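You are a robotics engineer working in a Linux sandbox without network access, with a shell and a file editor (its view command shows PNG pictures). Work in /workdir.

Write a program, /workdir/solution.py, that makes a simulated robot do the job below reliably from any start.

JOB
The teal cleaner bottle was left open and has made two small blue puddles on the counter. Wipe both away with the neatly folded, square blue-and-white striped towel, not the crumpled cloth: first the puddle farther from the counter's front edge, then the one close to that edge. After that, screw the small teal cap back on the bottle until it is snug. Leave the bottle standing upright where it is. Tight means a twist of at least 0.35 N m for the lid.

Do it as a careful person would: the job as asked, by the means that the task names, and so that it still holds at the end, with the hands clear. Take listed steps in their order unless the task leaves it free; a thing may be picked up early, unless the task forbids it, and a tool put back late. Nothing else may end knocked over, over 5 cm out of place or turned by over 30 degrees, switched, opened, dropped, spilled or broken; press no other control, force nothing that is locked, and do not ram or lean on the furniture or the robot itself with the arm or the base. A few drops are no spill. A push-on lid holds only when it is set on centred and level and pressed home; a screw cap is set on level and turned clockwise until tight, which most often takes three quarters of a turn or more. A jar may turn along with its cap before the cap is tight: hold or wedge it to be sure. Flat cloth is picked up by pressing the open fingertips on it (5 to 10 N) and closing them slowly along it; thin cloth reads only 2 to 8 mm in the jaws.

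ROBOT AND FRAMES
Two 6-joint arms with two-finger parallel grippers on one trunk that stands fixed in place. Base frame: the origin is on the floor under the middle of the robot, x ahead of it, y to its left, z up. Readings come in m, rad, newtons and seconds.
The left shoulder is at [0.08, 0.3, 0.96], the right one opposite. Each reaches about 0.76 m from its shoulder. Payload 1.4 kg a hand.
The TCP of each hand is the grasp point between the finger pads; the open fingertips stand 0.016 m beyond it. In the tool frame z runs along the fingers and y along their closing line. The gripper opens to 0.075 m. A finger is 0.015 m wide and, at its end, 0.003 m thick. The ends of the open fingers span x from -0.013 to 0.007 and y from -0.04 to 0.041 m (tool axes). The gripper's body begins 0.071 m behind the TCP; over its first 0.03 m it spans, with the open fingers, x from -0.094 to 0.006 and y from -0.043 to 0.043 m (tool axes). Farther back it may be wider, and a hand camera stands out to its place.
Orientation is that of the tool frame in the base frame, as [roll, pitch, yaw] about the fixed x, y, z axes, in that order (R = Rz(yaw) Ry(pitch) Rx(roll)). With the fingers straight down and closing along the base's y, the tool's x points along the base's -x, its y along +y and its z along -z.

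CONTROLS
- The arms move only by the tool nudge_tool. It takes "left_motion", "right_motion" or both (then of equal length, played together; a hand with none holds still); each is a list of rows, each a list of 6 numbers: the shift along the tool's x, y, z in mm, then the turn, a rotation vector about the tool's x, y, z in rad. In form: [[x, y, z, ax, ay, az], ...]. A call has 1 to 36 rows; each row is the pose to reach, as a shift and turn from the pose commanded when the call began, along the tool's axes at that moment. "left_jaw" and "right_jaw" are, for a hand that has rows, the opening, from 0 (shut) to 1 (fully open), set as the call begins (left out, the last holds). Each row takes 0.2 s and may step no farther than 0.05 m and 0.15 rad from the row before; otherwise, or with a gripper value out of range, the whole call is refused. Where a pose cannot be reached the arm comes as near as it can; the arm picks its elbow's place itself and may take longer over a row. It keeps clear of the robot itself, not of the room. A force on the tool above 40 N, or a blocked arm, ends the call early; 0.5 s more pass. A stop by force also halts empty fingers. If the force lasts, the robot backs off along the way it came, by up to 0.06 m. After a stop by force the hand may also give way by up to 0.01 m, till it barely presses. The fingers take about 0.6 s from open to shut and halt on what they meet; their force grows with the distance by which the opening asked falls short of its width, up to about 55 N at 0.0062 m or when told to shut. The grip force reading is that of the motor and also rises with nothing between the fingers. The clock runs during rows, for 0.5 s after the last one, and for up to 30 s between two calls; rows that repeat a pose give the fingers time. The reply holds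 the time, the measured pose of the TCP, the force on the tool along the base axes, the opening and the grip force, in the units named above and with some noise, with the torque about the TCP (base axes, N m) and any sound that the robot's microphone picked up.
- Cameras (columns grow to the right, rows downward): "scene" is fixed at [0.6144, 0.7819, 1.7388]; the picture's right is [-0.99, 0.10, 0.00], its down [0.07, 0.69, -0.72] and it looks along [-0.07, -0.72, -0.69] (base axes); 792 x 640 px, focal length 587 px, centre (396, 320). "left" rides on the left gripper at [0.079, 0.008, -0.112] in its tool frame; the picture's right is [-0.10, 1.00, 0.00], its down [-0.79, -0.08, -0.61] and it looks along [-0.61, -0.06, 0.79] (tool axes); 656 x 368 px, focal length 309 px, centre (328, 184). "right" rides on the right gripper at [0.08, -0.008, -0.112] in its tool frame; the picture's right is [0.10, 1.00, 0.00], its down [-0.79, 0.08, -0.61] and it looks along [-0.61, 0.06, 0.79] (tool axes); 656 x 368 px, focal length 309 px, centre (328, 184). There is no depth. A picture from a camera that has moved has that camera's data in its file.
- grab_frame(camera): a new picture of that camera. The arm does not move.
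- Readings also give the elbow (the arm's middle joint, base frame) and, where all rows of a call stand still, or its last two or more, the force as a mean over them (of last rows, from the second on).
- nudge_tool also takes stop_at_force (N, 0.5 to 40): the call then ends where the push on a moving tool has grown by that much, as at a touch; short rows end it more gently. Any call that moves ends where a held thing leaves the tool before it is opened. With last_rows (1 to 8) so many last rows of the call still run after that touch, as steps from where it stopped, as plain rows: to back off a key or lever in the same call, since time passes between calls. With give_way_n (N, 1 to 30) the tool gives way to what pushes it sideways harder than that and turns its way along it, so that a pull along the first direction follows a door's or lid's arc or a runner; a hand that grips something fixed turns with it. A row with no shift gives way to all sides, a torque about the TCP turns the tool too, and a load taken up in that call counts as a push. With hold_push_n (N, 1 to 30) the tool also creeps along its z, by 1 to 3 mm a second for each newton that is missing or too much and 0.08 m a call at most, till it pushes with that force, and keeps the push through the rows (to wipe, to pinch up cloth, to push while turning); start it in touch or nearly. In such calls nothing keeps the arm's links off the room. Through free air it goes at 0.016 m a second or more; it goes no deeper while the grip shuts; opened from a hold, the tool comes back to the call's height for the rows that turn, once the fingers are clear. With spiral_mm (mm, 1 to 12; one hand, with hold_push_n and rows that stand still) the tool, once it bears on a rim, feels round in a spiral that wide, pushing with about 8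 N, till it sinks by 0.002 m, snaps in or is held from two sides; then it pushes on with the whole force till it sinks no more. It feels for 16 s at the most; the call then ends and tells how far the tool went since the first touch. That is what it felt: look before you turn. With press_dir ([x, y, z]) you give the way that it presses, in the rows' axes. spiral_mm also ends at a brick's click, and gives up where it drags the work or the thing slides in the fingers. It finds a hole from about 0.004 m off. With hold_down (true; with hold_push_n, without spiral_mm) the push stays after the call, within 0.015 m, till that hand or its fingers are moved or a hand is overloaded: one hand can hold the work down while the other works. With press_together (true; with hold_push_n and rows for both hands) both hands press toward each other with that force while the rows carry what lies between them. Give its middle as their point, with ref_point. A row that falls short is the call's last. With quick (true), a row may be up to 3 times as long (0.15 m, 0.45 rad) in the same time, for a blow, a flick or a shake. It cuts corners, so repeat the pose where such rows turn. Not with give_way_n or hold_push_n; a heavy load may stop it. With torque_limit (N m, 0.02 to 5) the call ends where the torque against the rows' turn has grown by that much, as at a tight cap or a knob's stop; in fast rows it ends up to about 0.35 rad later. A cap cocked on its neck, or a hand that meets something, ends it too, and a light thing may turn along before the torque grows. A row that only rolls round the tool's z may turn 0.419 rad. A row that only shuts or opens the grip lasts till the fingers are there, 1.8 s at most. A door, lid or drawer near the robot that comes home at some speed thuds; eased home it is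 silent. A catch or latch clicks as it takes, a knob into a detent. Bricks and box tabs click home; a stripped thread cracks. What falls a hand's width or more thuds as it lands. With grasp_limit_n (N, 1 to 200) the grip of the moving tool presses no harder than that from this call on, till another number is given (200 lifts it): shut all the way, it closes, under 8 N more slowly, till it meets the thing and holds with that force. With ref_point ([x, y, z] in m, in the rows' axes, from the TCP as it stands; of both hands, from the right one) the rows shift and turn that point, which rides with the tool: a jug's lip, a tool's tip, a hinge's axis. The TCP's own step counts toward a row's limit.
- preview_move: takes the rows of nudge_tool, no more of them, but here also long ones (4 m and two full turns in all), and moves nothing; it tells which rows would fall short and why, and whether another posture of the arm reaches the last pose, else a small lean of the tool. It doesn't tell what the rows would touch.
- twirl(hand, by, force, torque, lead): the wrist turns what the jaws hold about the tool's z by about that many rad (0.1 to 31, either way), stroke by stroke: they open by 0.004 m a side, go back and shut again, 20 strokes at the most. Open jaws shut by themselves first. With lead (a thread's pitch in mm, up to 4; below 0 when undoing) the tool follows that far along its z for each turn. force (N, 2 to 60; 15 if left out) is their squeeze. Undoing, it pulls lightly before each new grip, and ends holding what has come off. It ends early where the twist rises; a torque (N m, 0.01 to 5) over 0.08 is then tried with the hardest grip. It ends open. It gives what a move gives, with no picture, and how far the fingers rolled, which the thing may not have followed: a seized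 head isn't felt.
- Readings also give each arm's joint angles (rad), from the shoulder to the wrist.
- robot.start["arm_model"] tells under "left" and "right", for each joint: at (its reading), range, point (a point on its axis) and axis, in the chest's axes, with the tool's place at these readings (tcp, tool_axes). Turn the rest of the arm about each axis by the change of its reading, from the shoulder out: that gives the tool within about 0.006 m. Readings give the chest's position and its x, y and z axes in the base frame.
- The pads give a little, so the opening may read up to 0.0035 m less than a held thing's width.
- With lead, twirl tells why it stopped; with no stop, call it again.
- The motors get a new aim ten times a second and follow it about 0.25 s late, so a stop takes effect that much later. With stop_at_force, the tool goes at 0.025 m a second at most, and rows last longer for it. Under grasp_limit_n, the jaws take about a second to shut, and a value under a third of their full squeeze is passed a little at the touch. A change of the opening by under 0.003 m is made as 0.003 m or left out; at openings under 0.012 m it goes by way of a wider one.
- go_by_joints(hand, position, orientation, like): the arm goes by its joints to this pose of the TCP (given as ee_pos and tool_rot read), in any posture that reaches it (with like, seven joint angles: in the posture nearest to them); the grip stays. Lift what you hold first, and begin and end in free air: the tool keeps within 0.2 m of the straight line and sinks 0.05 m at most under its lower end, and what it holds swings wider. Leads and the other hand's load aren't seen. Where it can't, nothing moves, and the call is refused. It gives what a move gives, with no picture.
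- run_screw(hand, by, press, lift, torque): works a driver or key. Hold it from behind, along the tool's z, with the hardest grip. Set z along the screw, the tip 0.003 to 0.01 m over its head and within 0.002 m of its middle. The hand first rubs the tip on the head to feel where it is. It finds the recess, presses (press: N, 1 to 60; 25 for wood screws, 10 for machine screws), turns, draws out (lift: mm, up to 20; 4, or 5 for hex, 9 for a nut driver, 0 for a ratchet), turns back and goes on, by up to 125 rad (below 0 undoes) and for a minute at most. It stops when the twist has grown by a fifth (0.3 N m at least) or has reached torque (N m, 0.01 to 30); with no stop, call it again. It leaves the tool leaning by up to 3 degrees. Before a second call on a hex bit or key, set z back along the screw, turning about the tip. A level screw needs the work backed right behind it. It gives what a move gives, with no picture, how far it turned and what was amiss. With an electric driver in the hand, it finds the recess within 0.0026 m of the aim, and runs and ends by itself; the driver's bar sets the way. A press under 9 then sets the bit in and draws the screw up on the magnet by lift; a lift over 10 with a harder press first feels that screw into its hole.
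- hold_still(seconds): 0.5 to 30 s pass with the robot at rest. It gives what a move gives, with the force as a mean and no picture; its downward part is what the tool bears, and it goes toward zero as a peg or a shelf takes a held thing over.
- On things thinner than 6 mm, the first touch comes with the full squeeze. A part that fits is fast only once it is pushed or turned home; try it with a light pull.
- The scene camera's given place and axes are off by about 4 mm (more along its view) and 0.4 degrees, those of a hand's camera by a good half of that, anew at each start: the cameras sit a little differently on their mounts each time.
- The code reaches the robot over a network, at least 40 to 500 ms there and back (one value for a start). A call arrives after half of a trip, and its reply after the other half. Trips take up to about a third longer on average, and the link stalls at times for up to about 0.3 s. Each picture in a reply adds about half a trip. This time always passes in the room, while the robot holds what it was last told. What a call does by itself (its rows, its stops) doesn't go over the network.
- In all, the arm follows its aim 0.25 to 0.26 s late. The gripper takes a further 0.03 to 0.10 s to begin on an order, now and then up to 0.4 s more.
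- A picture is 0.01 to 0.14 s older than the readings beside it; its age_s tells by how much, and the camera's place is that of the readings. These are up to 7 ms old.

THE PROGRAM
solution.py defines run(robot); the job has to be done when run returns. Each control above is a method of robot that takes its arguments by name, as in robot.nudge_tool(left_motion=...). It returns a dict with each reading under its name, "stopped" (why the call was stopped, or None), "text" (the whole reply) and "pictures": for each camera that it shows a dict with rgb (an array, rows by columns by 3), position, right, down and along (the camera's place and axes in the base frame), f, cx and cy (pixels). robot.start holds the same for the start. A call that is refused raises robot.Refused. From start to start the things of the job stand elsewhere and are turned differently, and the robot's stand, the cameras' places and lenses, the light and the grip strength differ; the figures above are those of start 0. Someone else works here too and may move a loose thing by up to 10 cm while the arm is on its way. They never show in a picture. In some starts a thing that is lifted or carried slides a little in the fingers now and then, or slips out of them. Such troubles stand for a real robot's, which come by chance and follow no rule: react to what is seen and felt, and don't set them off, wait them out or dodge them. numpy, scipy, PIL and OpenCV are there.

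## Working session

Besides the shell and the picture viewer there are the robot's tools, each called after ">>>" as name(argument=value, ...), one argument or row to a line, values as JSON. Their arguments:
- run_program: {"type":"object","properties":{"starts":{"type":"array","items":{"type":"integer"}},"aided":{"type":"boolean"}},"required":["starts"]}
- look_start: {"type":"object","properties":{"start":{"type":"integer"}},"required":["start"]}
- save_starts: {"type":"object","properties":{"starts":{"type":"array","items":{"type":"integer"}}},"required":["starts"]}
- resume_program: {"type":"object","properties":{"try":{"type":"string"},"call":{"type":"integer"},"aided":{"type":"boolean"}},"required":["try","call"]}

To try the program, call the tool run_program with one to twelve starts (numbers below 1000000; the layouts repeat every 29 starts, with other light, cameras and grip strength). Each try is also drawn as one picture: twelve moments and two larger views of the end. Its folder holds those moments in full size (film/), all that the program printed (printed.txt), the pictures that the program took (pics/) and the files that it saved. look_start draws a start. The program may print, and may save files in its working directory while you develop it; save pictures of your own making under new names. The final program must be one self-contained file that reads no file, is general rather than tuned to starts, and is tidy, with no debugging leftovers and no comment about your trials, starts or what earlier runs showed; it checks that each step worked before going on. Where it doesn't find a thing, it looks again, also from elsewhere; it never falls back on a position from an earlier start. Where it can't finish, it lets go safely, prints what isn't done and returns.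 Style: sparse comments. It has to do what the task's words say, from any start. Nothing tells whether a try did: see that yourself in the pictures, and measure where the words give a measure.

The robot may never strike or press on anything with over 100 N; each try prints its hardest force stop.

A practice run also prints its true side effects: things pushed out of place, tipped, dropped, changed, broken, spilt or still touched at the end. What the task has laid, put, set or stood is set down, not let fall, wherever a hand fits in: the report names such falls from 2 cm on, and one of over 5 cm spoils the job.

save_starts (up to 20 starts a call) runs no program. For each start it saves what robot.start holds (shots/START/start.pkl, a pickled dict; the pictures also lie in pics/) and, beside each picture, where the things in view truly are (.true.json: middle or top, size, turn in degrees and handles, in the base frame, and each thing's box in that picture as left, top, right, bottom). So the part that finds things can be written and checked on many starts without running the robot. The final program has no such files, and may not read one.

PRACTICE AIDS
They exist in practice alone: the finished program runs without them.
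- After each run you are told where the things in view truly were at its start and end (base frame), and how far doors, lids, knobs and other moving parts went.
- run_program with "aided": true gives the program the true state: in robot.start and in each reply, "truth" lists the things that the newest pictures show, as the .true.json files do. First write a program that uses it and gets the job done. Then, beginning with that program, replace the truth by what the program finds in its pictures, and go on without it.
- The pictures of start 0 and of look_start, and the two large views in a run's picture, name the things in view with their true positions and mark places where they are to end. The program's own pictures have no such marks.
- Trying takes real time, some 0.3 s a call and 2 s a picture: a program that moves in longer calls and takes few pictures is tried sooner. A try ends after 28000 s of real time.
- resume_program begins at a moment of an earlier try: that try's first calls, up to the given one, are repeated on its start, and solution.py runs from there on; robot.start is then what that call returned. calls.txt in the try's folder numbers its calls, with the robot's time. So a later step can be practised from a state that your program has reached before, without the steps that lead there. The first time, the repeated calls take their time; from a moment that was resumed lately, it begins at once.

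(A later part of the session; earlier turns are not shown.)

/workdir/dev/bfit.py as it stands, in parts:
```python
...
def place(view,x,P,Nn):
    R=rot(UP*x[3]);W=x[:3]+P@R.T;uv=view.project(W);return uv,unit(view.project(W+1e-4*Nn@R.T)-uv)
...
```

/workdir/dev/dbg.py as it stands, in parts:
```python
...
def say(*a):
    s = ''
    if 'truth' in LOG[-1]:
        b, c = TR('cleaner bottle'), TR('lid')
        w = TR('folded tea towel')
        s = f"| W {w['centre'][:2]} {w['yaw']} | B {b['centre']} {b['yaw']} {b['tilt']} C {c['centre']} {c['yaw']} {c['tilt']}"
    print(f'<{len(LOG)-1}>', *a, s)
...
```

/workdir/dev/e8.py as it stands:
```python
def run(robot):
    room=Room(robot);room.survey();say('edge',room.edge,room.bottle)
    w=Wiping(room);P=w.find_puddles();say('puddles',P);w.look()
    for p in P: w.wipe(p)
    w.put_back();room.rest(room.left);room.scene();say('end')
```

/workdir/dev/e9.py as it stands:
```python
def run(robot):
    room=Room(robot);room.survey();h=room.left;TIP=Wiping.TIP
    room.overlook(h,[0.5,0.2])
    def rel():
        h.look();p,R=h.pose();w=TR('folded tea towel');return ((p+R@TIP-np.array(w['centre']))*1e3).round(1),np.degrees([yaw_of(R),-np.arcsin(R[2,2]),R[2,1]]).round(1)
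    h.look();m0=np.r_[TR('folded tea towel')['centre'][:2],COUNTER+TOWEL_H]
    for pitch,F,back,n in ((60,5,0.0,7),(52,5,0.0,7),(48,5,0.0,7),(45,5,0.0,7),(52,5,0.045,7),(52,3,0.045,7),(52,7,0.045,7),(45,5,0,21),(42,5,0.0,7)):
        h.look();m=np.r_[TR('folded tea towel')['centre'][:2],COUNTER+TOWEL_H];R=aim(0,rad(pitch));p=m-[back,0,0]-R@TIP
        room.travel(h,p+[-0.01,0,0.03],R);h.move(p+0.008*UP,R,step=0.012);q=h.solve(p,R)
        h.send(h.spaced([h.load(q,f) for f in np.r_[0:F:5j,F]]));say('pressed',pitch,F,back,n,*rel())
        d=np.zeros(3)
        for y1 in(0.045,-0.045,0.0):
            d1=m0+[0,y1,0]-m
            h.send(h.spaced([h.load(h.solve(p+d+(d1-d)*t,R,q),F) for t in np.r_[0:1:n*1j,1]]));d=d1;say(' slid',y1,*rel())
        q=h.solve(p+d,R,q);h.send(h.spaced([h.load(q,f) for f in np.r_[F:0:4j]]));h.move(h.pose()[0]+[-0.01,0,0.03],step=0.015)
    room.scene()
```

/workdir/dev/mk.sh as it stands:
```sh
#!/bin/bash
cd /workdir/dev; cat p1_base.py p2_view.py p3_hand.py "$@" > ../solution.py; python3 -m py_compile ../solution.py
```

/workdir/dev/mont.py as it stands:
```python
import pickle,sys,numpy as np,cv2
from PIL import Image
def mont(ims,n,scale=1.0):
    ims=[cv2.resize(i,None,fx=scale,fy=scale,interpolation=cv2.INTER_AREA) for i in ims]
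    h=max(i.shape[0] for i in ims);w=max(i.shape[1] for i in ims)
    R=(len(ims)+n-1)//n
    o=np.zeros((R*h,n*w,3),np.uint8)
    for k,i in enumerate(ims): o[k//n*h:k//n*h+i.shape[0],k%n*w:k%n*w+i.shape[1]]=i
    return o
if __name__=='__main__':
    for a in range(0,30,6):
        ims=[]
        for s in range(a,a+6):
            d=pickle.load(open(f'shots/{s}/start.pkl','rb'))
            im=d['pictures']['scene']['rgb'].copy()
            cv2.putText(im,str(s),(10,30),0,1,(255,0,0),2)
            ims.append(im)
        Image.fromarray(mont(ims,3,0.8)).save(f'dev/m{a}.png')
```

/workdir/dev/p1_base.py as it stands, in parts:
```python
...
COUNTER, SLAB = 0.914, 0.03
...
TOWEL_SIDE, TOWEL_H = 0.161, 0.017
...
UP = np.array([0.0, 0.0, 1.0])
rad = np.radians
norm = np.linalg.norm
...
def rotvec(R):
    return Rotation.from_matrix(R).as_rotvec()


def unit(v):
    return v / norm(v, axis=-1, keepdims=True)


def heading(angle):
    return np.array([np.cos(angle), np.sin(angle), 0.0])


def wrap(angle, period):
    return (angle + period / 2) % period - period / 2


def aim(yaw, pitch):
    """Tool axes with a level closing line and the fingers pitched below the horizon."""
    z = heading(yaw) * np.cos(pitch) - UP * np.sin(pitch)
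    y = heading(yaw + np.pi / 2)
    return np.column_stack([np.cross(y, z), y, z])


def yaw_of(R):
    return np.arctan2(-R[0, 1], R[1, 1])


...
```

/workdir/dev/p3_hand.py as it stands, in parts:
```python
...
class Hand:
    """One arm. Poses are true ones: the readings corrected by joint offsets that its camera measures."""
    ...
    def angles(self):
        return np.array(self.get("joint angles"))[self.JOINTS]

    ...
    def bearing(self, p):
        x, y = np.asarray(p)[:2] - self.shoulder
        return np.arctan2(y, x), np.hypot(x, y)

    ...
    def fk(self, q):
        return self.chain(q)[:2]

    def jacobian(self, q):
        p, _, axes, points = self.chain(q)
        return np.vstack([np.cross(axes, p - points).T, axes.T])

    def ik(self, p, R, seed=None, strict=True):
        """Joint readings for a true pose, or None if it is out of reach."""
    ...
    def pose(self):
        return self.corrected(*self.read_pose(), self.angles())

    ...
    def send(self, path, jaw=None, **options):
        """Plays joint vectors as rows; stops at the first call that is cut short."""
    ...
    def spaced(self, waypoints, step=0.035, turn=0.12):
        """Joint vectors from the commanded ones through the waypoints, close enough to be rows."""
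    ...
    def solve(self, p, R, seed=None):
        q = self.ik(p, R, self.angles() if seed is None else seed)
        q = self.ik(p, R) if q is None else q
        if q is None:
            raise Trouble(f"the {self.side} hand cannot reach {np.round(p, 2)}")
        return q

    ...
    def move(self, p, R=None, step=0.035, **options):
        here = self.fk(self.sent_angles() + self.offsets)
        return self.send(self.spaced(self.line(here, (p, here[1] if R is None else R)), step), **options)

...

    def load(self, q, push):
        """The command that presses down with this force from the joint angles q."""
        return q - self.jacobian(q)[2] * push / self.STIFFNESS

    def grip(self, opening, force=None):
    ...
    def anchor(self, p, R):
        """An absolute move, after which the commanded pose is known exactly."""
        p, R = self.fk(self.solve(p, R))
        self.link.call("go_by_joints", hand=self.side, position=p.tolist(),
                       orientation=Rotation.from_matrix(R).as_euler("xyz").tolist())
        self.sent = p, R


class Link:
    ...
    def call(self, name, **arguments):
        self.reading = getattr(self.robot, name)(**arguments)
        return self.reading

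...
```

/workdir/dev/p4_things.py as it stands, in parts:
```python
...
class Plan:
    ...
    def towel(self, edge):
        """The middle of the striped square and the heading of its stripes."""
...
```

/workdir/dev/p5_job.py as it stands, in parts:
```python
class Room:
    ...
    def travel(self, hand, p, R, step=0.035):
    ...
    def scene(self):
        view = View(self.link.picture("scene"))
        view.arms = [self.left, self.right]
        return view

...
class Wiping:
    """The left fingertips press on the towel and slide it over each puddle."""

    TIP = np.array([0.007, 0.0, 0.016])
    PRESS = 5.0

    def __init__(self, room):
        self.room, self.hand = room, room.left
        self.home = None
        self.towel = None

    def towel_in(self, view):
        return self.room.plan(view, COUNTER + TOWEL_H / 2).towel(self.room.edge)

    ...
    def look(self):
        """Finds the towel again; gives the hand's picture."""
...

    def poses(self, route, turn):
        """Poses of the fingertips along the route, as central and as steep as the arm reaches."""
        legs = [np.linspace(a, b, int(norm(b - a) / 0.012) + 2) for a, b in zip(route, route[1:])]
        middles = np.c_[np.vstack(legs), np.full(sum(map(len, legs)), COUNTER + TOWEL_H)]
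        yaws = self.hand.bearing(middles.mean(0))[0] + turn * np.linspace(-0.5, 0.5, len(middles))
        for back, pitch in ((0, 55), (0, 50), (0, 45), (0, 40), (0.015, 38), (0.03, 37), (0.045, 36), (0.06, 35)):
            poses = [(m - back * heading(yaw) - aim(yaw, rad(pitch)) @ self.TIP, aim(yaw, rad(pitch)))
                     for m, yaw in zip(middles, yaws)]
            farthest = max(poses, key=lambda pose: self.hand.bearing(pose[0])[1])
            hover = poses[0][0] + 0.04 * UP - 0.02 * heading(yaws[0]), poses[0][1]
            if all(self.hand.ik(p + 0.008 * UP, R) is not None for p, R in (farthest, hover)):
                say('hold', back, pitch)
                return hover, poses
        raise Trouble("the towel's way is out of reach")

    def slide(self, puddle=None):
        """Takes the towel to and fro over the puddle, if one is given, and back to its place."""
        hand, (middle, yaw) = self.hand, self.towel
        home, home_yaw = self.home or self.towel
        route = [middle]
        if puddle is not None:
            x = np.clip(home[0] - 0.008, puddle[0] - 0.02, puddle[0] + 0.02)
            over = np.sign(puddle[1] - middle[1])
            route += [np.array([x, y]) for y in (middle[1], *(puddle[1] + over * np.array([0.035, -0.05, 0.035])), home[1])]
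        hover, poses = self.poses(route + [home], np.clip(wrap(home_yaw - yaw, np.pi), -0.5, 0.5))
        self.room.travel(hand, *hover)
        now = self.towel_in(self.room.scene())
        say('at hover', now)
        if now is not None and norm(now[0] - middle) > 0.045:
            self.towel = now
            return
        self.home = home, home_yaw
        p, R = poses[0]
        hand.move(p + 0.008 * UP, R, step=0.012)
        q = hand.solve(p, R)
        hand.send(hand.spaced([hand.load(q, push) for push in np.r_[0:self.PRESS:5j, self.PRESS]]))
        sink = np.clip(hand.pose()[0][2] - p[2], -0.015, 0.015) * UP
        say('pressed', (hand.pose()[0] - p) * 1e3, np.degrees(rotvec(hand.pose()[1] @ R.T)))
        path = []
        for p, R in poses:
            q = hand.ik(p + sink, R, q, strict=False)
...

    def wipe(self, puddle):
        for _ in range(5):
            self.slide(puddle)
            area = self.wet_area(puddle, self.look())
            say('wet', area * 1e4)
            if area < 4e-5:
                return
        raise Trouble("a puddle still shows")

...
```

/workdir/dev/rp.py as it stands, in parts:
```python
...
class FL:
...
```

>>> run_program(
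  starts=[3],
  aided=true,
)

```text
start 3: the program crashed; ended at 0 s after 0 calls; force stops 0; side effects: folded tea towel was laid on the spill, not wiped over it; picture: runs/014_start3/film.png
truly, at the start (base frame, m): folded tea towel middle [0.53, 0.25, 0.922], turned -90.0 degrees; cleaner bottle middle [0.532, -0.206, 1.038], turned -30.0 degrees; dish cloth middle [0.552, 0.482, 0.927], its own corners [[0.472, 0.519, 0.915], [0.485, 0.46, 0.916], [0.619, 0.38, 0.915], [0.628, 0.589, 0.915]], 53% lying open; lid middle [0.4, -0.13, 0.926], turned -90.0 degrees; utensil drawer middle [0.538, 0.178, 0.727], slid to 0.0 (shut 0.0, open 0.42); towel drawer middle [0.537, -0.49, 0.725], slid to 0.0 (shut 0.0, open 0.42)
truly, at the end (base frame, m): folded tea towel middle [0.53, 0.25, 0.922], turned -90.0 degrees; cleaner bottle middle [0.532, -0.206, 1.038], turned -30.0 degrees; dish cloth middle [0.552, 0.482, 0.927], its own corners [[0.472, 0.519, 0.915], [0.485, 0.46, 0.916], [0.619, 0.38, 0.915], [0.628, 0.589, 0.915]], 53% lying open; lid middle [0.4, -0.13, 0.926], turned -90.0 degrees; utensil drawer middle [0.538, 0.178, 0.727], slid to 0.0 (shut 0.0, open 0.42); towel drawer middle [0.537, -0.49, 0.725], slid to 0.0 (shut 0.0, open 0.42)
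truly, parts that move: utensil drawer slides from 0 (shut) to 420 (open) mm: 0 at the start, 0 to 0 on the way, 0 at the end; towel drawer slides from 0 (shut) to 420 (open) mm: 0 at the start, 0 to 0 on the way, 0 at the end
Traceback (most recent call last):
  File "solution.py", line 921, in run
    try: _run(Spy(robot))
         ~~~~^^^^^^^^^^^^
  File "solution.py", line 876, in run
    room=Room(robot);room.survey();h=room.left;TIP=Wiping.TIP
                     ~~~~~~~~~~~^^
  File "solution.py", line 762, in survey
    hand.anchor(p - [0.06 * (p[2] < COUNTER + 0.03), 0, 0], R)
    ~~~~~~~~~~~^^^^^^^^^^^^^^^^^^^^^^^^^^^^^^^^^^^^^^^^^^^^^^^
  File "solution.py", line 473, in anchor
    p, R = self.fk(self.solve(p, R))
                   ~~~~~~~~~~^^^^^^
  File "solution.py", line 425, in solve
    raise Trouble(f"the {self.side} hand cannot reach {np.round(p, 2)}")
<run_path>.Trouble: the left hand cannot reach [0.3  0.29 1.04]
```

```bash
cd /workdir/dev; sed 's/| B.*//' ../runs/014*/printed.txt | cut -c1-200
```

```text
Traceback (most recent call last):
  File "solution.py", line 921, in run
    try: _run(Spy(robot))
         ~~~~^^^^^^^^^^^^
  File "solution.py", line 876, in run
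    room=Room(robot);room.survey();h=room.left;TIP=Wiping.TIP
                     ~~~~~~~~~~~^^
  File "solution.py", line 762, in survey
    hand.anchor(p - [0.06 * (p[2] < COUNTER + 0.03), 0, 0], R)
    ~~~~~~~~~~~^^^^^^^^^^^^^^^^^^^^^^^^^^^^^^^^^^^^^^^^^^^^^^^
  File "solution.py", line 473, in anchor
    p, R = self.fk(self.solve(p, R))
                   ~~~~~~~~~~^^^^^^
  File "solution.py", line 425, in solve
    raise Trouble(f"the {self.side} hand cannot reach {np.round(p, 2)}")
<run_path>.Trouble: the left hand cannot reach [0.3  0.29 1.04]
```

```bash
cd /workdir/dev; python3 - <<'E'
s=open('p3_hand.py').read()
s=s.replace("        p, R = self.fk(self.solve(p, R))\n        self.link.call(\"go_by","        p, R = self.fk(self.ik(p, R, self.angles(), strict=False))\n        self.link.call(\"go_by")
open('p3_hand.py','w').write(s)
s=open('p5_job.py').read()
s=s.replace("hand.anchor(p - [0.06 * (p[2] < COUNTER + 0.03), 0, 0], R)","hand.anchor(p - [0.05, 0, 0], R)")
open('p5_job.py','w').write(s)
E
./mk.sh p4_things.py p5_job.py e9.py dbg.py
```

```text
(no output)
```

>>> run_program(
  starts=[3],
  aided=true,
)

```text
start 3: the program ran to its end; ended at 162 s after 127 calls; force stops 0; side effects: none; picture: runs/015_start3/film.png
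truly, at the start (base frame, m): folded tea towel middle [0.53, 0.25, 0.922], turned -90.0 degrees; cleaner bottle middle [0.532, -0.206, 1.038], turned -30.0 degrees; dish cloth middle [0.552, 0.482, 0.927], its own corners [[0.472, 0.519, 0.915], [0.485, 0.46, 0.916], [0.619, 0.38, 0.915], [0.628, 0.589, 0.915]], 53% lying open; lid middle [0.4, -0.13, 0.926], turned -90.0 degrees; utensil drawer middle [0.538, 0.178, 0.727], slid to 0.0 (shut 0.0, open 0.42); towel drawer middle [0.537, -0.49, 0.725], slid to 0.0 (shut 0.0, open 0.42)
truly, at the end (base frame, m): folded tea towel middle [0.539, 0.237, 0.922], turned -100.0 degrees; cleaner bottle middle [0.532, -0.206, 1.038], turned -30.0 degrees; dish cloth middle [0.552, 0.482, 0.927], its own corners [[0.472, 0.519, 0.915], [0.485, 0.46, 0.916], [0.619, 0.38, 0.915], [0.628, 0.589, 0.915]], 53% lying open; lid middle [0.4, -0.13, 0.926], turned -90.0 degrees; utensil drawer middle [0.538, 0.178, 0.727], slid to 0.0 (shut 0.0, open 0.42); dinner plate middle [0.76, 0.16, 0.926], turned -90.0 degrees; side plate middle [0.71, -0.09, 0.924], turned -90.0 degrees
truly, parts that move: utensil drawer slides from 0 (shut) to 420 (open) mm: 0 at the start, 0 to 0 on the way, 0 at the end; towel drawer slides from 0 (shut) to 420 (open) mm: 0 at the start, 0 to 0 on the way, 0 at the end
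 C [0.4, -0.13, 0.926] -90.0 0
<72>  slid 0.0 [-44.9   1.4  11. ] [-1.2 51.2 -1.2] | W [0.533, 0.237] -101.0 | B [0.532, -0.206, 1.038] -30.0 0 C [0.4, -0.13, 0.926] -90.0 0
<79> pressed 52 3 0.045 7 [-45.3  -0.3  11.2] [-0.  51.8 -0.2] | W [0.533, 0.241] -101.0 | B [0.532, -0.206, 1.038] -30.0 0 C [0.4, -0.13, 0.926] -90.0 0
<81>  slid 0.045 [-44.3  15.2  11.6] [-1.1 51.5 -1. ] | W [0.533, 0.272] -104.0 | B [0.532, -0.206, 1.038] -30.0 0 C [0.4, -0.13, 0.926] -90.0 0
<83>  slid -0.045 [-45.5 -15.   12.6] [ 0.9 51.5  0.3] | W [0.531, 0.226] -95.0 | B [0.532, -0.206, 1.038] -30.0 0 C [0.4, -0.13, 0.926] -90.0 0
<85>  slid 0.0 [-43.9  -2.7  11.7] [-0.8 51.4 -1.2] | W [0.533, 0.244] -98.0 | B [0.532, -0.206, 1.038] -30.0 0 C [0.4, -0.13, 0.926] -90.0 0
<92> pressed 52 7 0.045 7 [-46.5  -1.2  10.7] [ 0.  52.2 -0.3] | W [0.532, 0.246] -98.0 | B [0.532, -0.206, 1.038] -30.0 0 C [0.4, -0.13, 0.926] -90.0 0
<94>  slid 0.045 [-44.9   6.5  10.5] [-2.  51.6 -1.1] | W [0.532, 0.276] -102.0 | B [0.532, -0.206, 1.038] -30.0 0 C [0.4, -0.13, 0.926] -90.0 0
<96>  slid -0.045 [-45.6  -9.2  11.1] [ 1.2 51.7  0.1] | W [0.531, 0.222] -95.0 | B [0.532, -0.206, 1.038] -30.0 0 C [0.4, -0.13, 0.926] -90.0 0
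<98>  slid 0.0 [-43.7  -0.4  10.5] [-1.5 51.3 -1.3] | W [0.531, 0.238] -98.0 | B [0.532, -0.206, 1.038] -30.0 0 C [0.4, -0.13, 0.926] -90.0 0
<105> pressed 45 5 0 21 [-2.3 -2.4 11.5] [ 0.  45.2 -0.4] | W [0.531, 0.243] -98.0 | B [0.532, -0.206, 1.038] -30.0 0 C [0.4, -0.13, 0.926] -90.0 0
<107>  slid 0.045 [-2.9  5.3 11.3] [-1.5 44.5 -1.2] | W [0.536, 0.278] -99.0 | B [0.532, -0.206, 1.038] -30.0 0 C [0.4, -0.13, 0.926] -90.0 0
<109>  slid -0.045 [-8.2 -3.6 12. ] [ 1.3 44.6  0.2] | W [0.538, 0.218] -99.0 | B [0.532, -0.206, 1.038] -30.0 0 C [0.4, -0.13, 0.926] -90.0 0
<111>  slid 0.0 [-5.8  4.5 11.4] [-1.6 44.  -1.3] | W [0.539, 0.233] -101.0 | B [0.532, -0.206, 1.038] -30.0 0 C [0.4, -0.13, 0.926] -90.0 0
<118> pressed 42 5 0.0 7 [-2.1 -2.5 11.4] [-0.3 42.2 -1. ] | W [0.539, 0.237] -100.0 | B [0.532, -0.206, 1.038] -30.0 0 C [0.4, -0.13, 0.926] -90.0 0
<120>  slid 0.045 [-6.1 51.3 11.1] [ 0.3 41.5 -1.3] | W [0.539, 0.238] -100.0 | B [0.532, -0.206, 1.038] -30.0 0 C [0.4, -0.13, 0.926] -90.0 0
<122>  slid -0.045 [ -8.8 -34.6  11.4] [-0.4 41.3 -1.3] | W [0.539, 0.237] -100.0 | B [0.532, -0.206, 1.038] -30.0 0 C [0.4, -0.13, 0.926] -90.0 0
<124>  slid 0.0 [-5.8  7.8 11.7] [ 0.2 41.2 -1.3] | W [0.539, 0.237] -100.0 | B [0.532, -0.206, 1.038] -30.0 0 C [0.4, -0.13, 0.926] -90.0 0
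```

```bash
cd /workdir/dev; sed 's/| B.*//' ../runs/015*/printed.txt | cut -c1-200
```

```text
<14> pressed 60 5 0.0 7 [-2.7 -2.3 10.7] [-0.3 60.3 -0.4] | W [0.53, 0.25] -90.0 
<16>  slid 0.045 [-2.8  4.3 10.2] [-1.2 60.2 -0.9] | W [0.533, 0.28] -90.0 
<18>  slid -0.045 [-8.7 -9.9 11.8] [ 0.9 60.4  0.7] | W [0.536, 0.223] -92.0 
<20>  slid 0.0 [-7.4 -2.  10.4] [-1.  59.9 -1.1] | W [0.537, 0.24] -93.0 
<27> pressed 52 5 0.0 7 [-1.1 -0.3 11. ] [ 0.1 52.  -0.5] | W [0.537, 0.244] -93.0 
<29>  slid 0.045 [-1.7  6.1 10.8] [-1.3 51.2 -1. ] | W [0.536, 0.278] -93.0 
<31>  slid -0.045 [-9.  -8.1 11.7] [ 1.1 51.8  0.5] | W [0.539, 0.224] -95.0 
<33>  slid 0.0 [-6.8  0.1 11.1] [-1.5 51.7 -1.3] | W [0.539, 0.238] -96.0 
<40> pressed 48 5 0.0 7 [-2.1  0.7 11.5] [ 0.  48.1 -0.2] | W [0.539, 0.243] -96.0 
<42>  slid 0.045 [-2.5  8.5 11. ] [-1.6 47.5 -1.1] | W [0.536, 0.275] -96.0 
<44>  slid -0.045 [-8.7  0.4 10.9] [ 0.9 47.4 -0. ] | W [0.538, 0.21] -99.0 
<46>  slid 0.0 [-7.3  9.  11.2] [-1.5 47.2 -1.3] | W [0.54, 0.229] -100.0 
<53> pressed 45 5 0.0 7 [-2.3 -0.6 11.8] [ 0.1 45.1 -0.4] | W [0.54, 0.233] -100.0 
<55>  slid 0.045 [-3.3  9.4 11.4] [-1.7 44.2 -1.1] | W [0.538, 0.275] -100.0 
<57>  slid -0.045 [-9.8  0.  10.8] [ 0.8 44.7 -0.3] | W [0.54, 0.21] -103.0 
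<59>  slid 0.0 [-8.3  8.5 11.4] [-1.6 44.5 -1.3] | W [0.541, 0.229] -104.0 
<66> pressed 52 5 0.045 7 [-47.9  -0.6  11.4] [ 0.1 52.2 -0.2] | W [0.542, 0.234] -104.0 
<68>  slid 0.045 [-46.    9.9  10.9] [-1.2 51.1 -1.1] | W [0.535, 0.275] -107.0 
<70>  slid -0.045 [-47.8  -8.8  11.8] [ 1.1 51.4 -0.1] | W [0.535, 0.219] -98.0 
<72>  slid 0.0 [-44.9   1.4  11. ] [-1.2 51.2 -1.2] | W [0.533, 0.237] -101.0 
<79> pressed 52 3 0.045 7 [-45.3  -0.3  11.2] [-0.  51.8 -0.2] | W [0.533, 0.241] -101.0 
<81>  slid 0.045 [-44.3  15.2  11.6] [-1.1 51.5 -1. ] | W [0.533, 0.272] -104.0 
<83>  slid -0.045 [-45.5 -15.   12.6] [ 0.9 51.5  0.3] | W [0.531, 0.226] -95.0 
<85>  slid 0.0 [-43.9  -2.7  11.7] [-0.8 51.4 -1.2] | W [0.533, 0.244] -98.0 
<92> pressed 52 7 0.045 7 [-46.5  -1.2  10.7] [ 0.  52.2 -0.3] | W [0.532, 0.246] -98.0 
<94>  slid 0.045 [-44.9   6.5  10.5] [-2.  51.6 -1.1] | W [0.532, 0.276] -102.0 
<96>  slid -0.045 [-45.6  -9.2  11.1] [ 1.2 51.7  0.1] | W [0.531, 0.222] -95.0 
<98>  slid 0.0 [-43.7  -0.4  10.5] [-1.5 51.3 -1.3] | W [0.531, 0.238] -98.0 
<105> pressed 45 5 0 21 [-2.3 -2.4 11.5] [ 0.  45.2 -0.4] | W [0.531, 0.243] -98.0 
<107>  slid 0.045 [-2.9  5.3 11.3] [-1.5 44.5 -1.2] | W [0.536, 0.278] -99.0 
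<109>  slid -0.045 [-8.2 -3.6 12. ] [ 1.3 44.6  0.2] | W [0.538, 0.218] -99.0 
<111>  slid 0.0 [-5.8  4.5 11.4] [-1.6 44.  -1.3] | W [0.539, 0.233] -101.0 
<118> pressed 42 5 0.0 7 [-2.1 -2.5 11.4] [-0.3 42.2 -1. ] | W [0.539, 0.237] -100.0 
<120>  slid 0.045 [-6.1 51.3 11.1] [ 0.3 41.5 -1.3] | W [0.539, 0.238] -100.0 
<122>  slid -0.045 [ -8.8 -34.6  11.4] [-0.4 41.3 -1.3] | W [0.539, 0.237] -100.0 
<124>  slid 0.0 [-5.8  7.8 11.7] [ 0.2 41.2 -1.3] | W [0.539, 0.237] -100.0 
```

```bash
cd /workdir/dev; python3 - <<'E'
s=open('p3_hand.py').read()
s=s.replace('''    def load(self, q, push):
        """The command that presses down with this force from the joint angles q."""
        return q - self.jacobian(q)[2] * push / self.STIFFNESS
''','''    def load(self, q, push, drag=np.zeros(3)):
        """The command that presses down, and drags, with these forces from the joint angles q."""
        return q + (drag - push * UP) @ self.jacobian(q)[:3] / self.STIFFNESS
''')
open('p3_hand.py','w').write(s)
s=open('p5_job.py').read()
a=s.index("    def poses(self, route, turn):");b=s.index("    def wipe(self, puddle):")
s=s[:a]+'''    def poses(self, route, turn):
        """Poses along the route, as central on the towel as the arm reaches; the pads only bite when steep."""
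        legs = [np.linspace(a, b, int(norm(b - a) / 0.012) + 1, endpoint=False) for a, b in zip(route, route[1:])]
        middles = np.vstack(legs + route[-1:])
        middles = np.c_[middles, np.full(len(middles), COUNTER + TOWEL_H)]
        yaws = self.hand.bearing(middles.mean(0))[0] + turn * np.linspace(-0.5, 0.5, len(middles))
        for back, pitch in ((0, 56), (0, 52), (0.01, 50), (0.02, 49), (0.03, 49), (0.04, 48), (0.05, 48), (0.06, 47)):
            poses = [(m - back * heading(yaw) - aim(yaw, rad(pitch)) @ self.TIP, aim(yaw, rad(pitch)))
                     for m, yaw in zip(middles, yaws)]
            p, R = max(poses, key=lambda pose: self.hand.bearing(pose[0])[1])
            if self.hand.ik(p, R) is not None:
                break
        say('hold', back, pitch)
        return poses

    def above(self, p, R):
        p, R = self.hand.fk(self.hand.ik(p + 0.035 * UP - 0.02 * heading(yaw_of(R)), R, strict=False) + self.hand.offsets)
        return p, R

    def route(self, puddle, home):
        middle = self.towel[0]
        if puddle is None:
            return [middle, home]
        x = np.clip(puddle[0] + 0.02, self.room.edge + 0.085, home[0] - 0.025)
        onward = np.sign(puddle[1] - middle[1])
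        strokes = puddle[1] + onward * np.array([0.01, -0.06, 0.01])
        return [middle] + [np.array([x, y]) for y in (middle[1], *strokes, home[1])] + [home]

    def slide(self, puddle=None):
        """Takes the towel to and fro over the puddle, if one is given, and back to its place."""
        hand, (middle, yaw) = self.hand, self.towel
        home, home_yaw = self.home or self.towel
        poses = self.poses(self.route(puddle, home), np.clip(wrap(home_yaw - yaw, np.pi), -0.5, 0.5))
        p, R = poses[0]
        self.room.travel(hand, *self.above(p, R))
        now = self.towel_in(self.room.scene())
        say('at hover', now)
        if now is not None and norm(now[0] - middle) > 0.045:
            self.towel = now
            return
        self.home = home, home_yaw
        hand.move(p + 0.008 * UP, R, step=0.012)
        q = hand.ik(p, R, hand.angles(), strict=False)
        hand.send(hand.spaced([hand.load(q, push) for push in np.r_[0:self.PRESS:5j, self.PRESS]]))
        top = hand.pose()[0][2]
        sink = np.clip(top - p[2], -0.015, 0.015) * UP
        say('pressed', (hand.pose()[0] - p) * 1e3, np.degrees(rotvec(hand.pose()[1] @ R.T)))
        for i in range(1, len(poses), 6):
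            path = []
            for (before, _), (p, R) in zip(poses[i - 1:], poses[i:i + 6]):
                q = hand.ik(p + sink, R, q, strict=False)
                path.append(hand.load(q, self.PRESS, 0.25 * self.PRESS * unit(p - before + 1e-6 * UP)))
            stopped = hand.send(hand.spaced(path))
            hand.look(); say('  slid', (hand.pose()[0] + hand.pose()[1] @ self.TIP), np.degrees(rotvec(hand.pose()[1] @ R.T)))
            if stopped or hand.pose()[0][2] < top - 0.009:
                break
        q = hand.angles()
        hand.send(hand.spaced([hand.load(q, push) for push in np.r_[self.PRESS:0:4j]]))
        hand.move(*self.above(*hand.pose()), step=0.015)
        self.towel = self.home

'''+s[b:]
s=s.replace("PRESS = 5.0","PRESS = 6.5")
open('p5_job.py','w').write(s)
E
./mk.sh p4_things.py p5_job.py e8.py dbg.py
```

```text
(no output)
```

>>> run_program(
  starts=[20,13],
  aided=true,
)

```text
start 20: the program ran to its end; ended at 81 s after 64 calls; force stops 0; side effects: none; picture: runs/016_start20/film.png
truly, at the start (base frame, m): folded tea towel middle [0.68, 0.2, 0.922], turned -90.0 degrees; cleaner bottle middle [0.587, -0.272, 1.038], turned 175.0 degrees; lid middle [0.55, -0.18, 0.926], turned -90.0 degrees; utensil drawer middle [0.688, 0.128, 0.727], slid to 0.0 (shut 0.0, open 0.42)
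truly, at the end (base frame, m): folded tea towel middle [0.686, 0.196, 0.922], turned -90.0 degrees; cleaner bottle middle [0.587, -0.272, 1.038], turned 175.0 degrees; lid middle [0.55, -0.18, 0.926], turned -90.0 degrees
truly, parts that move: utensil drawer slides from 0 (shut) to 420 (open) mm: 0 at the start, 0 to 0 on the way, 0 at the end
74, 0.196]), np.float64(0.15707963267948966)) [-0.0586 -0.0045 -0.0045 -0.1765 -1.3042  3.5489] | W [0.675, 0.197] -82.0 | B [0.587, -0.272, 1.038] 175.0 0 C [0.55, -0.18, 0.926] -90.0 0
<36> wet 0.0 | W [0.675, 0.197] -82.0 | B [0.587, -0.272, 1.038] 175.0 0 C [0.55, -0.18, 0.926] -90.0 0
<36> hold 0.02 49 | W [0.675, 0.197] -82.0 | B [0.587, -0.272, 1.038] 175.0 0 C [0.55, -0.18, 0.926] -90.0 0
<38> at hover (array([0.672, 0.19 ]), np.float64(0.15707963267948966)) | W [0.675, 0.197] -82.0 | B [0.587, -0.272, 1.038] 175.0 0 C [0.55, -0.18, 0.926] -90.0 0
<40> pressed [-4.1481 -2.3324 -1.6555] [-0.3171  0.953  -0.4046] | W [0.675, 0.197] -82.0 | B [0.587, -0.272, 1.038] 175.0 0 C [0.55, -0.18, 0.926] -90.0 0
<42>   slid [0.5943 0.1994 0.9292] [-0.7454 -0.5832  0.348 ] | W [0.625, 0.203] -81.0 | B [0.587, -0.272, 1.038] 175.0 0 C [0.55, -0.18, 0.926] -90.0 0
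<44>   slid [0.5391 0.1888 0.9294] [-0.9264 -0.6717  0.4405] | W [0.574, 0.194] -82.0 | B [0.587, -0.272, 1.038] 175.0 0 C [0.55, -0.18, 0.926] -90.0 0
<46>   slid [0.5315 0.1192 0.9296] [-0.9107  0.187   0.172 ] | W [0.566, 0.134] -77.0 | B [0.587, -0.272, 1.038] 175.0 0 C [0.55, -0.18, 0.926] -90.0 0
<48>   slid [0.536  0.184  0.9295] [-0.5712 -0.2811 -0.3501] | W [0.569, 0.183] -83.0 | B [0.587, -0.272, 1.038] 175.0 0 C [0.55, -0.18, 0.926] -90.0 0
<50>   slid [0.5325 0.1209 0.9297] [-0.8746  0.2654 -0.2144] | W [0.566, 0.133] -78.0 | B [0.587, -0.272, 1.038] 175.0 0 C [0.55, -0.18, 0.926] -90.0 0
<52>   slid [0.5363 0.1799 0.9293] [-0.5815 -0.4185 -0.229 ] | W [0.569, 0.176] -83.0 | B [0.587, -0.272, 1.038] 175.0 0 C [0.55, -0.18, 0.926] -90.0 0
<54>   slid [0.5775 0.2056 0.9292] [-0.2697  0.7725  0.067 ] | W [0.606, 0.198] -87.0 | B [0.587, -0.272, 1.038] 175.0 0 C [0.55, -0.18, 0.926] -90.0 0
<56>   slid [0.6487 0.2066 0.9289] [-0.1479  0.7516  0.0076] | W [0.673, 0.197] -90.0 | B [0.587, -0.272, 1.038] 175.0 0 C [0.55, -0.18, 0.926] -90.0 0
<58>   slid [0.6615 0.2066 0.9289] [-0.2128  0.5888 -0.0911] | W [0.685, 0.196] -90.0 | B [0.587, -0.272, 1.038] 175.0 0 C [0.55, -0.18, 0.926] -90.0 0
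<62> towel (array([0.69 , 0.198]), np.float64(-0.05235987755983018)) [-0.0374 -0.0091 -0.0091 -0.3537 -1.3666  3.5099] | W [0.686, 0.196] -90.0 | B [0.587, -0.272, 1.038] 175.0 0 C [0.55, -0.18, 0.926] -90.0 0
<62> wet 0.0 | W [0.686, 0.196] -90.0 | B [0.587, -0.272, 1.038] 175.0 0 C [0.55, -0.18, 0.926] -90.0 0
<64> end | W [0.686, 0.196] -90.0 | B [0.587, -0.272, 1.038] 175.0 0 C [0.55, -0.18, 0.926] -90.0 0

start 13: the program ran to its end; ended at 83 s after 60 calls; force stops 0; side effects: none; picture: runs/016_start13/film.png
truly, at the start (base frame, m): folded tea towel middle [0.73, 0.35, 0.922], turned -90.0 degrees; cleaner bottle middle [0.66, -0.236, 1.038], turned -20.0 degrees; lid middle [0.6, -0.03, 0.926], turned -90.0 degrees; utensil drawer middle [0.738, 0.278, 0.727], slid to 0.0 (shut 0.0, open 0.42); towel drawer middle [0.737, -0.39, 0.725], slid to 0.0 (shut 0.0, open 0.42)
truly, at the end (base frame, m): folded tea towel middle [0.731, 0.343, 0.922], turned -87.0 degrees; cleaner bottle middle [0.66, -0.236, 1.038], turned -20.0 degrees
truly, parts that move: utensil drawer slides from 0 (shut) to 420 (open) mm: 0 at the start, 0 to 0 on the way, 0 at the end; towel drawer slides from 0 (shut) to 420 (open) mm: 0 at the start, 0 to 0 on the way, 0 at the end
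0.0 0 C [0.6, -0.03, 0.926] -90.0 0
<30>   slid [0.6885 0.3515 0.9561] [ 0.4312 -3.0882 -0.1262] | W [0.732, 0.337] -92.0 | B [0.66, -0.236, 1.038] -20.0 0 C [0.6, -0.03, 0.926] -90.0 0
<34> towel (array([0.724, 0.346]), np.float64(-0.05235987755983018)) [ 0.0796  0.0482  0.0482  1.8822  0.7367 -0.2953] | W [0.733, 0.338] -92.0 | B [0.66, -0.236, 1.038] -20.0 0 C [0.6, -0.03, 0.926] -90.0 0
<34> wet 0.0 | W [0.733, 0.338] -92.0 | B [0.66, -0.236, 1.038] -20.0 0 C [0.6, -0.03, 0.926] -90.0 0
<34> hold 0.04 48 | W [0.733, 0.338] -92.0 | B [0.66, -0.236, 1.038] -20.0 0 C [0.6, -0.03, 0.926] -90.0 0
<36> at hover (array([0.736, 0.342]), np.float64(0.0)) | W [0.733, 0.338] -92.0 | B [0.66, -0.236, 1.038] -20.0 0 C [0.6, -0.03, 0.926] -90.0 0
<38> pressed [0.0934 0.4575 0.0096] [ 0.0394 -0.1015  0.1134] | W [0.734, 0.338] -92.0 | B [0.66, -0.236, 1.038] -20.0 0 C [0.6, -0.03, 0.926] -90.0 0
<40>   slid [0.6134 0.3442 0.9298] [ 0.0352  0.4148 -0.2691] | W [0.672, 0.336] -91.0 | B [0.66, -0.236, 1.038] -20.0 0 C [0.6, -0.03, 0.926] -90.0 0
<42>   slid [0.57   0.3276 0.9305] [-0.2072 -0.592   0.2079] | W [0.63, 0.327] -89.0 | B [0.66, -0.236, 1.038] -20.0 0 C [0.6, -0.03, 0.926] -90.0 0
<44>   slid [0.5668 0.2846 0.9306] [ 0.0977 -0.206   1.0609] | W [0.625, 0.287] -85.0 | B [0.66, -0.236, 1.038] -20.0 0 C [0.6, -0.03, 0.926] -90.0 0
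<46>   slid [0.5651 0.3278 0.9302] [-0.2442 -0.1435 -0.8807] | W [0.624, 0.325] -90.0 | B [0.66, -0.236, 1.038] -20.0 0 C [0.6, -0.03, 0.926] -90.0 0
<48>   slid [0.5642 0.2829 0.9303] [0.1066 0.0567 0.9463] | W [0.622, 0.286] -83.0 | B [0.66, -0.236, 1.038] -20.0 0 C [0.6, -0.03, 0.926] -90.0 0
<50>   slid [0.5614 0.3459 0.9301] [ 0.13    0.625  -0.1737] | W [0.621, 0.335] -89.0 | B [0.66, -0.236, 1.038] -20.0 0 C [0.6, -0.03, 0.926] -90.0 0
<52>   slid [0.6316 0.349  0.93  ] [-0.0622  0.7705 -0.2308] | W [0.686, 0.342] -89.0 | B [0.66, -0.236, 1.038] -20.0 0 C [0.6, -0.03, 0.926] -90.0 0
<54>   slid [0.6858 0.3491 0.9443] [ 0.1292 -1.8156 -0.0108] | W [0.73, 0.344] -87.0 | B [0.66, -0.236, 1.038] -20.0 0 C [0.6, -0.03, 0.926] -90.0 0
<58> towel (array([0.718, 0.352]), np.float64(0.05235987755982985)) [ 0.095   0.0517  0.0517  2.0191  0.6791 -0.3101] | W [0.731, 0.343] -87.0 | B [0.66, -0.236, 1.038] -20.0 0 C [0.6, -0.03, 0.926] -90.0 0
<58> wet 0.0 | W [0.731, 0.343] -87.0 | B [0.66, -0.236, 1.038] -20.0 0 C [0.6, -0.03, 0.926] -90.0 0
<60> end | W [0.731, 0.343] -87.0 | B [0.66, -0.236, 1.038] -20.0 0 C [0.6, -0.03, 0.926] -90.0 0
```

```bash
cd /workdir/dev; for f in ../runs/016*/printed.txt; do sed 's/| B.*//' $f | cut -c1-170; done
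```

```text
<6> edge 0.5200070902799184 [ 0.6648 -0.2376  0.9131 -0.391 ] | W [0.73, 0.35] -90.0 
<7> puddles [array([0.7132, 0.1827]), array([0.582 , 0.2828])] | W [0.73, 0.35] -90.0 
<10> towel (array([0.724, 0.352]), np.float64(0.05235987755982985)) [ 0.1132  0.0415  0.0415  1.6199  0.638  -0.3354] | W [0.73, 0.35] -90.0 
<10> hold 0.04 48 | W [0.73, 0.35] -90.0 
<12> at hover (array([0.732, 0.356]), np.float64(0.05235987755982985)) | W [0.73, 0.35] -90.0 
<14> pressed [-0.6343  1.0789  1.8442] [ 0.0486 -0.0784  0.2685] | W [0.735, 0.35] -90.0 
<16>   slid [0.6596 0.3216 0.9314] [-0.2093  0.2633  0.1535] | W [0.717, 0.327] -87.0 
<18>   slid [0.6562 0.2491 0.9312] [-0.4539  0.671   0.1555] | W [0.713, 0.265] -83.0 
<20>   slid [0.6553 0.1758 0.9311] [-0.5531  1.0999 -0.0343] | W [0.709, 0.206] -77.0 
<22>   slid [0.6597 0.2386 0.9312] [-0.1741  0.0842 -0.4969] | W [0.715, 0.25] -82.0 
<24>   slid [0.6565 0.177  0.9316] [-0.6605  0.5324 -0.0034] | W [0.71, 0.204] -77.0 
<26>   slid [0.6597 0.2402 0.9317] [-0.1068 -0.0891 -0.4765] | W [0.715, 0.248] -83.0 
<28>   slid [0.6556 0.3167 0.9309] [ 0.124   0.8209 -0.0961] | W [0.713, 0.309] -89.0 
<30>   slid [0.6885 0.3515 0.9561] [ 0.4312 -3.0882 -0.1262] | W [0.732, 0.337] -92.0 
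<34> towel (array([0.724, 0.346]), np.float64(-0.05235987755983018)) [ 0.0796  0.0482  0.0482  1.8822  0.7367 -0.2953] | W [0.733, 0.338] -92.0 
<34> wet 0.0 | W [0.733, 0.338] -92.0 
<34> hold 0.04 48 | W [0.733, 0.338] -92.0 
<36> at hover (array([0.736, 0.342]), np.float64(0.0)) | W [0.733, 0.338] -92.0 
<38> pressed [0.0934 0.4575 0.0096] [ 0.0394 -0.1015  0.1134] | W [0.734, 0.338] -92.0 
<40>   slid [0.6134 0.3442 0.9298] [ 0.0352  0.4148 -0.2691] | W [0.672, 0.336] -91.0 
<42>   slid [0.57   0.3276 0.9305] [-0.2072 -0.592   0.2079] | W [0.63, 0.327] -89.0 
<44>   slid [0.5668 0.2846 0.9306] [ 0.0977 -0.206   1.0609] | W [0.625, 0.287] -85.0 
<46>   slid [0.5651 0.3278 0.9302] [-0.2442 -0.1435 -0.8807] | W [0.624, 0.325] -90.0 
<48>   slid [0.5642 0.2829 0.9303] [0.1066 0.0567 0.9463] | W [0.622, 0.286] -83.0 
<50>   slid [0.5614 0.3459 0.9301] [ 0.13    0.625  -0.1737] | W [0.621, 0.335] -89.0 
<52>   slid [0.6316 0.349  0.93  ] [-0.0622  0.7705 -0.2308] | W [0.686, 0.342] -89.0 
<54>   slid [0.6858 0.3491 0.9443] [ 0.1292 -1.8156 -0.0108] | W [0.73, 0.344] -87.0 
<58> towel (array([0.718, 0.352]), np.float64(0.05235987755982985)) [ 0.095   0.0517  0.0517  2.0191  0.6791 -0.3101] | W [0.731, 0.343] -87.0 
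<58> wet 0.0 | W [0.731, 0.343] -87.0 
<60> end | W [0.731, 0.343] -87.0 
<6> edge 0.46843588872897973 [ 0.5937 -0.2834  0.9073 -0.0715] | W [0.68, 0.2] -90.0 
<7> puddles [array([0.6637, 0.0264]), array([0.5325, 0.125 ])] | W [0.68, 0.2] -90.0 
<10> towel (array([0.684, 0.202]), np.float64(-0.05235987755983018)) [-0.006  -0.0089 -0.0089 -0.348  -1.4388  3.6034] | W [0.68, 0.2] -90.0 
<10> hold 0.04 48 | W [0.68, 0.2] -90.0 
<12> at hover (array([0.678, 0.196]), np.float64(0.05235987755982985)) | W [0.68, 0.2] -90.0 
<14> pressed [-2.7055  0.3344 -1.4988] [-0.3033  0.6367  0.2809] | W [0.68, 0.2] -90.0 
<16>   slid [0.6197 0.1801 0.9297] [-0.8055  0.3042  0.2293] | W [0.659, 0.173] -87.0 
<18>   slid [0.6185 0.1109 0.9301] [-0.8199  0.8794 -0.1409] | W [0.659, 0.116] -81.0 
<20>   slid [0.6194 0.0412 0.9308] [-1.0529  0.4377  0.1387] | W [0.66, 0.059] -74.0 
<22>   slid [0.6228 0.0767 0.9304] [-0.9644 -0.6789 -0.8183] | W [0.66, 0.082] -76.0 
<24>   slid [0.619  0.0405 0.9304] [-0.8504  0.4798 -0.1079] | W [0.658, 0.06] -71.0 
<26>   slid [0.6219 0.0776 0.9306] [-0.9208 -0.5676 -0.5352] | W [0.659, 0.084] -73.0 
<28>   slid [0.6231 0.1472 0.9298] [-0.8372 -0.6345 -0.7817] | W [0.658, 0.143] -78.0 
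<30>   slid [0.6274 0.2056 0.9296] [-0.5583 -0.0042 -0.9239] | W [0.661, 0.194] -81.0 
<32>   slid [0.6423 0.2093 0.9296] [-0.3665  0.4594 -0.756 ] | W [0.675, 0.197] -82.0 
<36> towel (array([0.674, 0.196]), np.float64(0.15707963267948966)) [-0.0586 -0.0045 -0.0045 -0.1765 -1.3042  3.5489] | W [0.675, 0.197] -82.0 
<36> wet 0.0 | W [0.675, 0.197] -82.0 
<36> hold 0.02 49 | W [0.675, 0.197] -82.0 
<38> at hover (array([0.672, 0.19 ]), np.float64(0.15707963267948966)) | W [0.675, 0.197] -82.0 
<40> pressed [-4.1481 -2.3324 -1.6555] [-0.3171  0.953  -0.4046] | W [0.675, 0.197] -82.0 
<42>   slid [0.5943 0.1994 0.9292] [-0.7454 -0.5832  0.348 ] | W [0.625, 0.203] -81.0 
<44>   slid [0.5391 0.1888 0.9294] [-0.9264 -0.6717  0.4405] | W [0.574, 0.194] -82.0 
<46>   slid [0.5315 0.1192 0.9296] [-0.9107  0.187   0.172 ] | W [0.566, 0.134] -77.0 
<48>   slid [0.536  0.184  0.9295] [-0.5712 -0.2811 -0.3501] | W [0.569, 0.183] -83.0 
<50>   slid [0.5325 0.1209 0.9297] [-0.8746  0.2654 -0.2144] | W [0.566, 0.133] -78.0 
<52>   slid [0.5363 0.1799 0.9293] [-0.5815 -0.4185 -0.229 ] | W [0.569, 0.176] -83.0 
<54>   slid [0.5775 0.2056 0.9292] [-0.2697  0.7725  0.067 ] | W [0.606, 0.198] -87.0 
<56>   slid [0.6487 0.2066 0.9289] [-0.1479  0.7516  0.0076] | W [0.673, 0.197] -90.0 
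<58>   slid [0.6615 0.2066 0.9289] [-0.2128  0.5888 -0.0911] | W [0.685, 0.196] -90.0 
<62> towel (array([0.69 , 0.198]), np.float64(-0.05235987755983018)) [-0.0374 -0.0091 -0.0091 -0.3537 -1.3666  3.5099] | W [0.686, 0.196] -90.0 
<62> wet 0.0 | W [0.686, 0.196] -90.0 
<64> end | W [0.686, 0.196] -90.0 
```

```bash
cd /workdir/dev; cat > t9.py <<'E'
from rp import *
L=load('016_start13');link=FL(L[0]);h=Hand(link,'left')
for i in (13,14,27,29,31,32,51,53,55):
    o=L[i];link.reading=o;k=o['call'][1]
    print(i,o['time'],h.angles(),o['left_ee_pos'],h.fk(h.angles())[0],o['left_ft_force'],o['stopped']);print(np.array(k['left_motion']).round(3)); print([l for l in o['text'].split('\n') if not l.startswith(('left_','right_','chest','truth'))])
E
python3 t9.py | cut -c1-300
```

```text
13 18.5 [-0.112  1.061  0.387  0.881  1.45  -0.119] [0.6879, 0.3556, 0.9813] [0.6881 0.3559 0.9818] [-8.1, -0.5, 1.4] None
[[ 0.902  0.083  8.356  0.    -0.    -0.   ]
 [ 2.137  0.102 16.655  0.    -0.    -0.   ]
 [ 4.564  0.153 26.236  0.001  0.006 -0.001]
 [ 8.102  0.013 35.484  0.002  0.011 -0.002]]
['time: 18.5', "left joints allow a turn about the tool's z of: [1.92, -2.094]"]
14 20.4 [-0.113  1.07   0.456  0.862  1.449 -0.119] [0.6838, 0.3556, 0.9539] [0.6837 0.3558 0.953 ] [6.5, 0.7, 7.9] None
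[[ 1.67   0.253  3.622 -0.001 -0.011  0.001]
 [14.724 -0.307  9.29   0.002  0.03  -0.004]
 [27.813 -0.929 14.495  0.005  0.071 -0.009]
 [40.919 -1.611 19.237  0.008  0.112 -0.014]
 [54.024 -2.351 23.519  0.011  0.153 -0.018]
 [54.024 -2.351 23.519  0.011  0.153 -0.018]]
['time: 20.4', "left joints allow a turn about the tool's z of: [1.92, -2.094]"]
27 36.9 [-0.044  0.826  0.911  0.66   1.494 -0.072] [0.6563, 0.3163, 0.9519] [0.656  0.3168 0.9513] [-7.5, -3.0, 3.6] None
[[ 0.478 11.595 -0.257  0.002 -0.001 -0.002]
 [ 0.939 23.193 -0.489  0.003 -0.001 -0.004]
 [ 1.385 34.797 -0.698  0.005 -0.002 -0.006]
 [ 1.818 46.408 -0.881  0.006 -0.003 -0.008]
 [ 2.237 58.027 -1.041  0.008 -0.003 -0.01 ]
 [ 2.645 69.658 -1.176  0.01  -0.004 -0.012]]
['time: 36.9', "left joints allow a turn about the tool's z of: [1.92, -2.094]"]
29 39.2 [-0.105  1.03   0.466  0.836  1.45  -0.119] [0.6878, 0.3514, 0.9772] [0.6878 0.3514 0.9771] [-12.4, -2.5, 6.9] None
[[  0.259  11.645  -0.224   0.002  -0.001  -0.002]
 [  0.507  23.303  -0.425   0.003  -0.002  -0.004]
 [  0.745  34.978  -0.601   0.004  -0.003  -0.005]
 [-15.541  23.854   6.028   0.036  -0.038   0.002]
 [-22.242  24.207  11.542   0.036  -0.037   0.002]
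 [-29.241  24.6    17.127   0.036  -0.036   0.002]]
['time: 39.2', "left joints allow a turn about the tool's z of: [1.92, -2.094]"]
31 41.3 [-0.105  1.03   0.447  0.848  1.45  -0.12 ] [0.6876, 0.3511, 0.983] [0.6877 0.3514 0.9826] [-12.3, -1.3, -1.2] None
[[ -6.376  -3.645 -15.261  -0.002  -0.009   0.003]
 [-23.457  -3.01  -23.831  -0.007  -0.067   0.01 ]
 [-40.397  -2.493 -33.283  -0.011  -0.124   0.017]
 [-57.147  -2.102 -43.614  -0.016  -0.182   0.024]]
['time: 41.3', "left joints allow a turn about the tool's z of: [1.92, -2.094]"]
32 42.8 [-0.11   0.946  0.478  0.908  1.449 -0.122] [0.6689, 0.3524, 1.0127] [0.6692 0.3525 1.0126] [12.5, 0.5, 2.5] None
[[ -4.119  -0.018 -10.653  -0.     -0.002   0.001]
 [ -7.973  -0.092 -21.383  -0.     -0.004   0.002]
 [-12.082  -0.11  -32.033  -0.     -0.006   0.002]
 [-15.957  -0.181 -42.76   -0.     -0.007   0.003]]
['time: 42.8', "left joints allow a turn about the tool's z of: [1.92, -2.094]"]
51 70.3 [-0.087  0.705  1.124  0.56   1.559  0.005] [0.6334, 0.3476, 0.9517] [0.6336 0.348  0.9511] [-9.0, -2.1, 3.0] None
[[-18.366 -11.827   8.105   0.034  -0.033   0.   ]
 [-27.495 -13.064  15.781   0.032  -0.032  -0.001]
 [-36.623 -14.303  23.488   0.031  -0.031  -0.003]
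 [-45.754 -15.544  31.227   0.029  -0.03   -0.004]
 [-54.892 -16.787  39.001   0.028  -0.029  -0.006]
 [-64.045 -18.033  46.809   0.026  -0.027  -0.007]]
['time: 70.3', "left joints allow a turn about the tool's z of: [2.094, -2.094]"]
53 72.2 [-0.077  1.004  0.553  0.785  1.574  0.023] [0.6866, 0.3475, 0.9661] [0.6868 0.348  0.9661] [-13.0, 0.2, 3.8] None
[[ -8.954  -1.106   8.125  -0.002   0.001  -0.002]
 [-17.954  -2.214  16.295  -0.003   0.002  -0.003]
 [-27.037  -3.326  24.515  -0.005   0.003  -0.005]
 [-36.416  -4.445  32.842  -0.006   0.005  -0.006]]
['time: 72.2', "left joints allow a turn about the tool's z of: [2.094, -2.094]"]
55 74.1 [-0.077  1.014  0.517  0.808  1.574  0.024] [0.6871, 0.3478, 0.9709] [0.6871 0.348  0.9706] [-13.2, -1.3, -3.2] None
[[  0.822   2.481  -9.693  -0.003   0.008  -0.001]
 [-16.489   2.083 -17.89   -0.002  -0.049  -0.001]
 [-33.67    1.689 -26.975  -0.     -0.107  -0.001]
 [-50.672   1.298 -36.948   0.001  -0.164  -0.001]]
['time: 74.1', "left joints allow a turn about the tool's z of: [2.094, -2.094]"]
```

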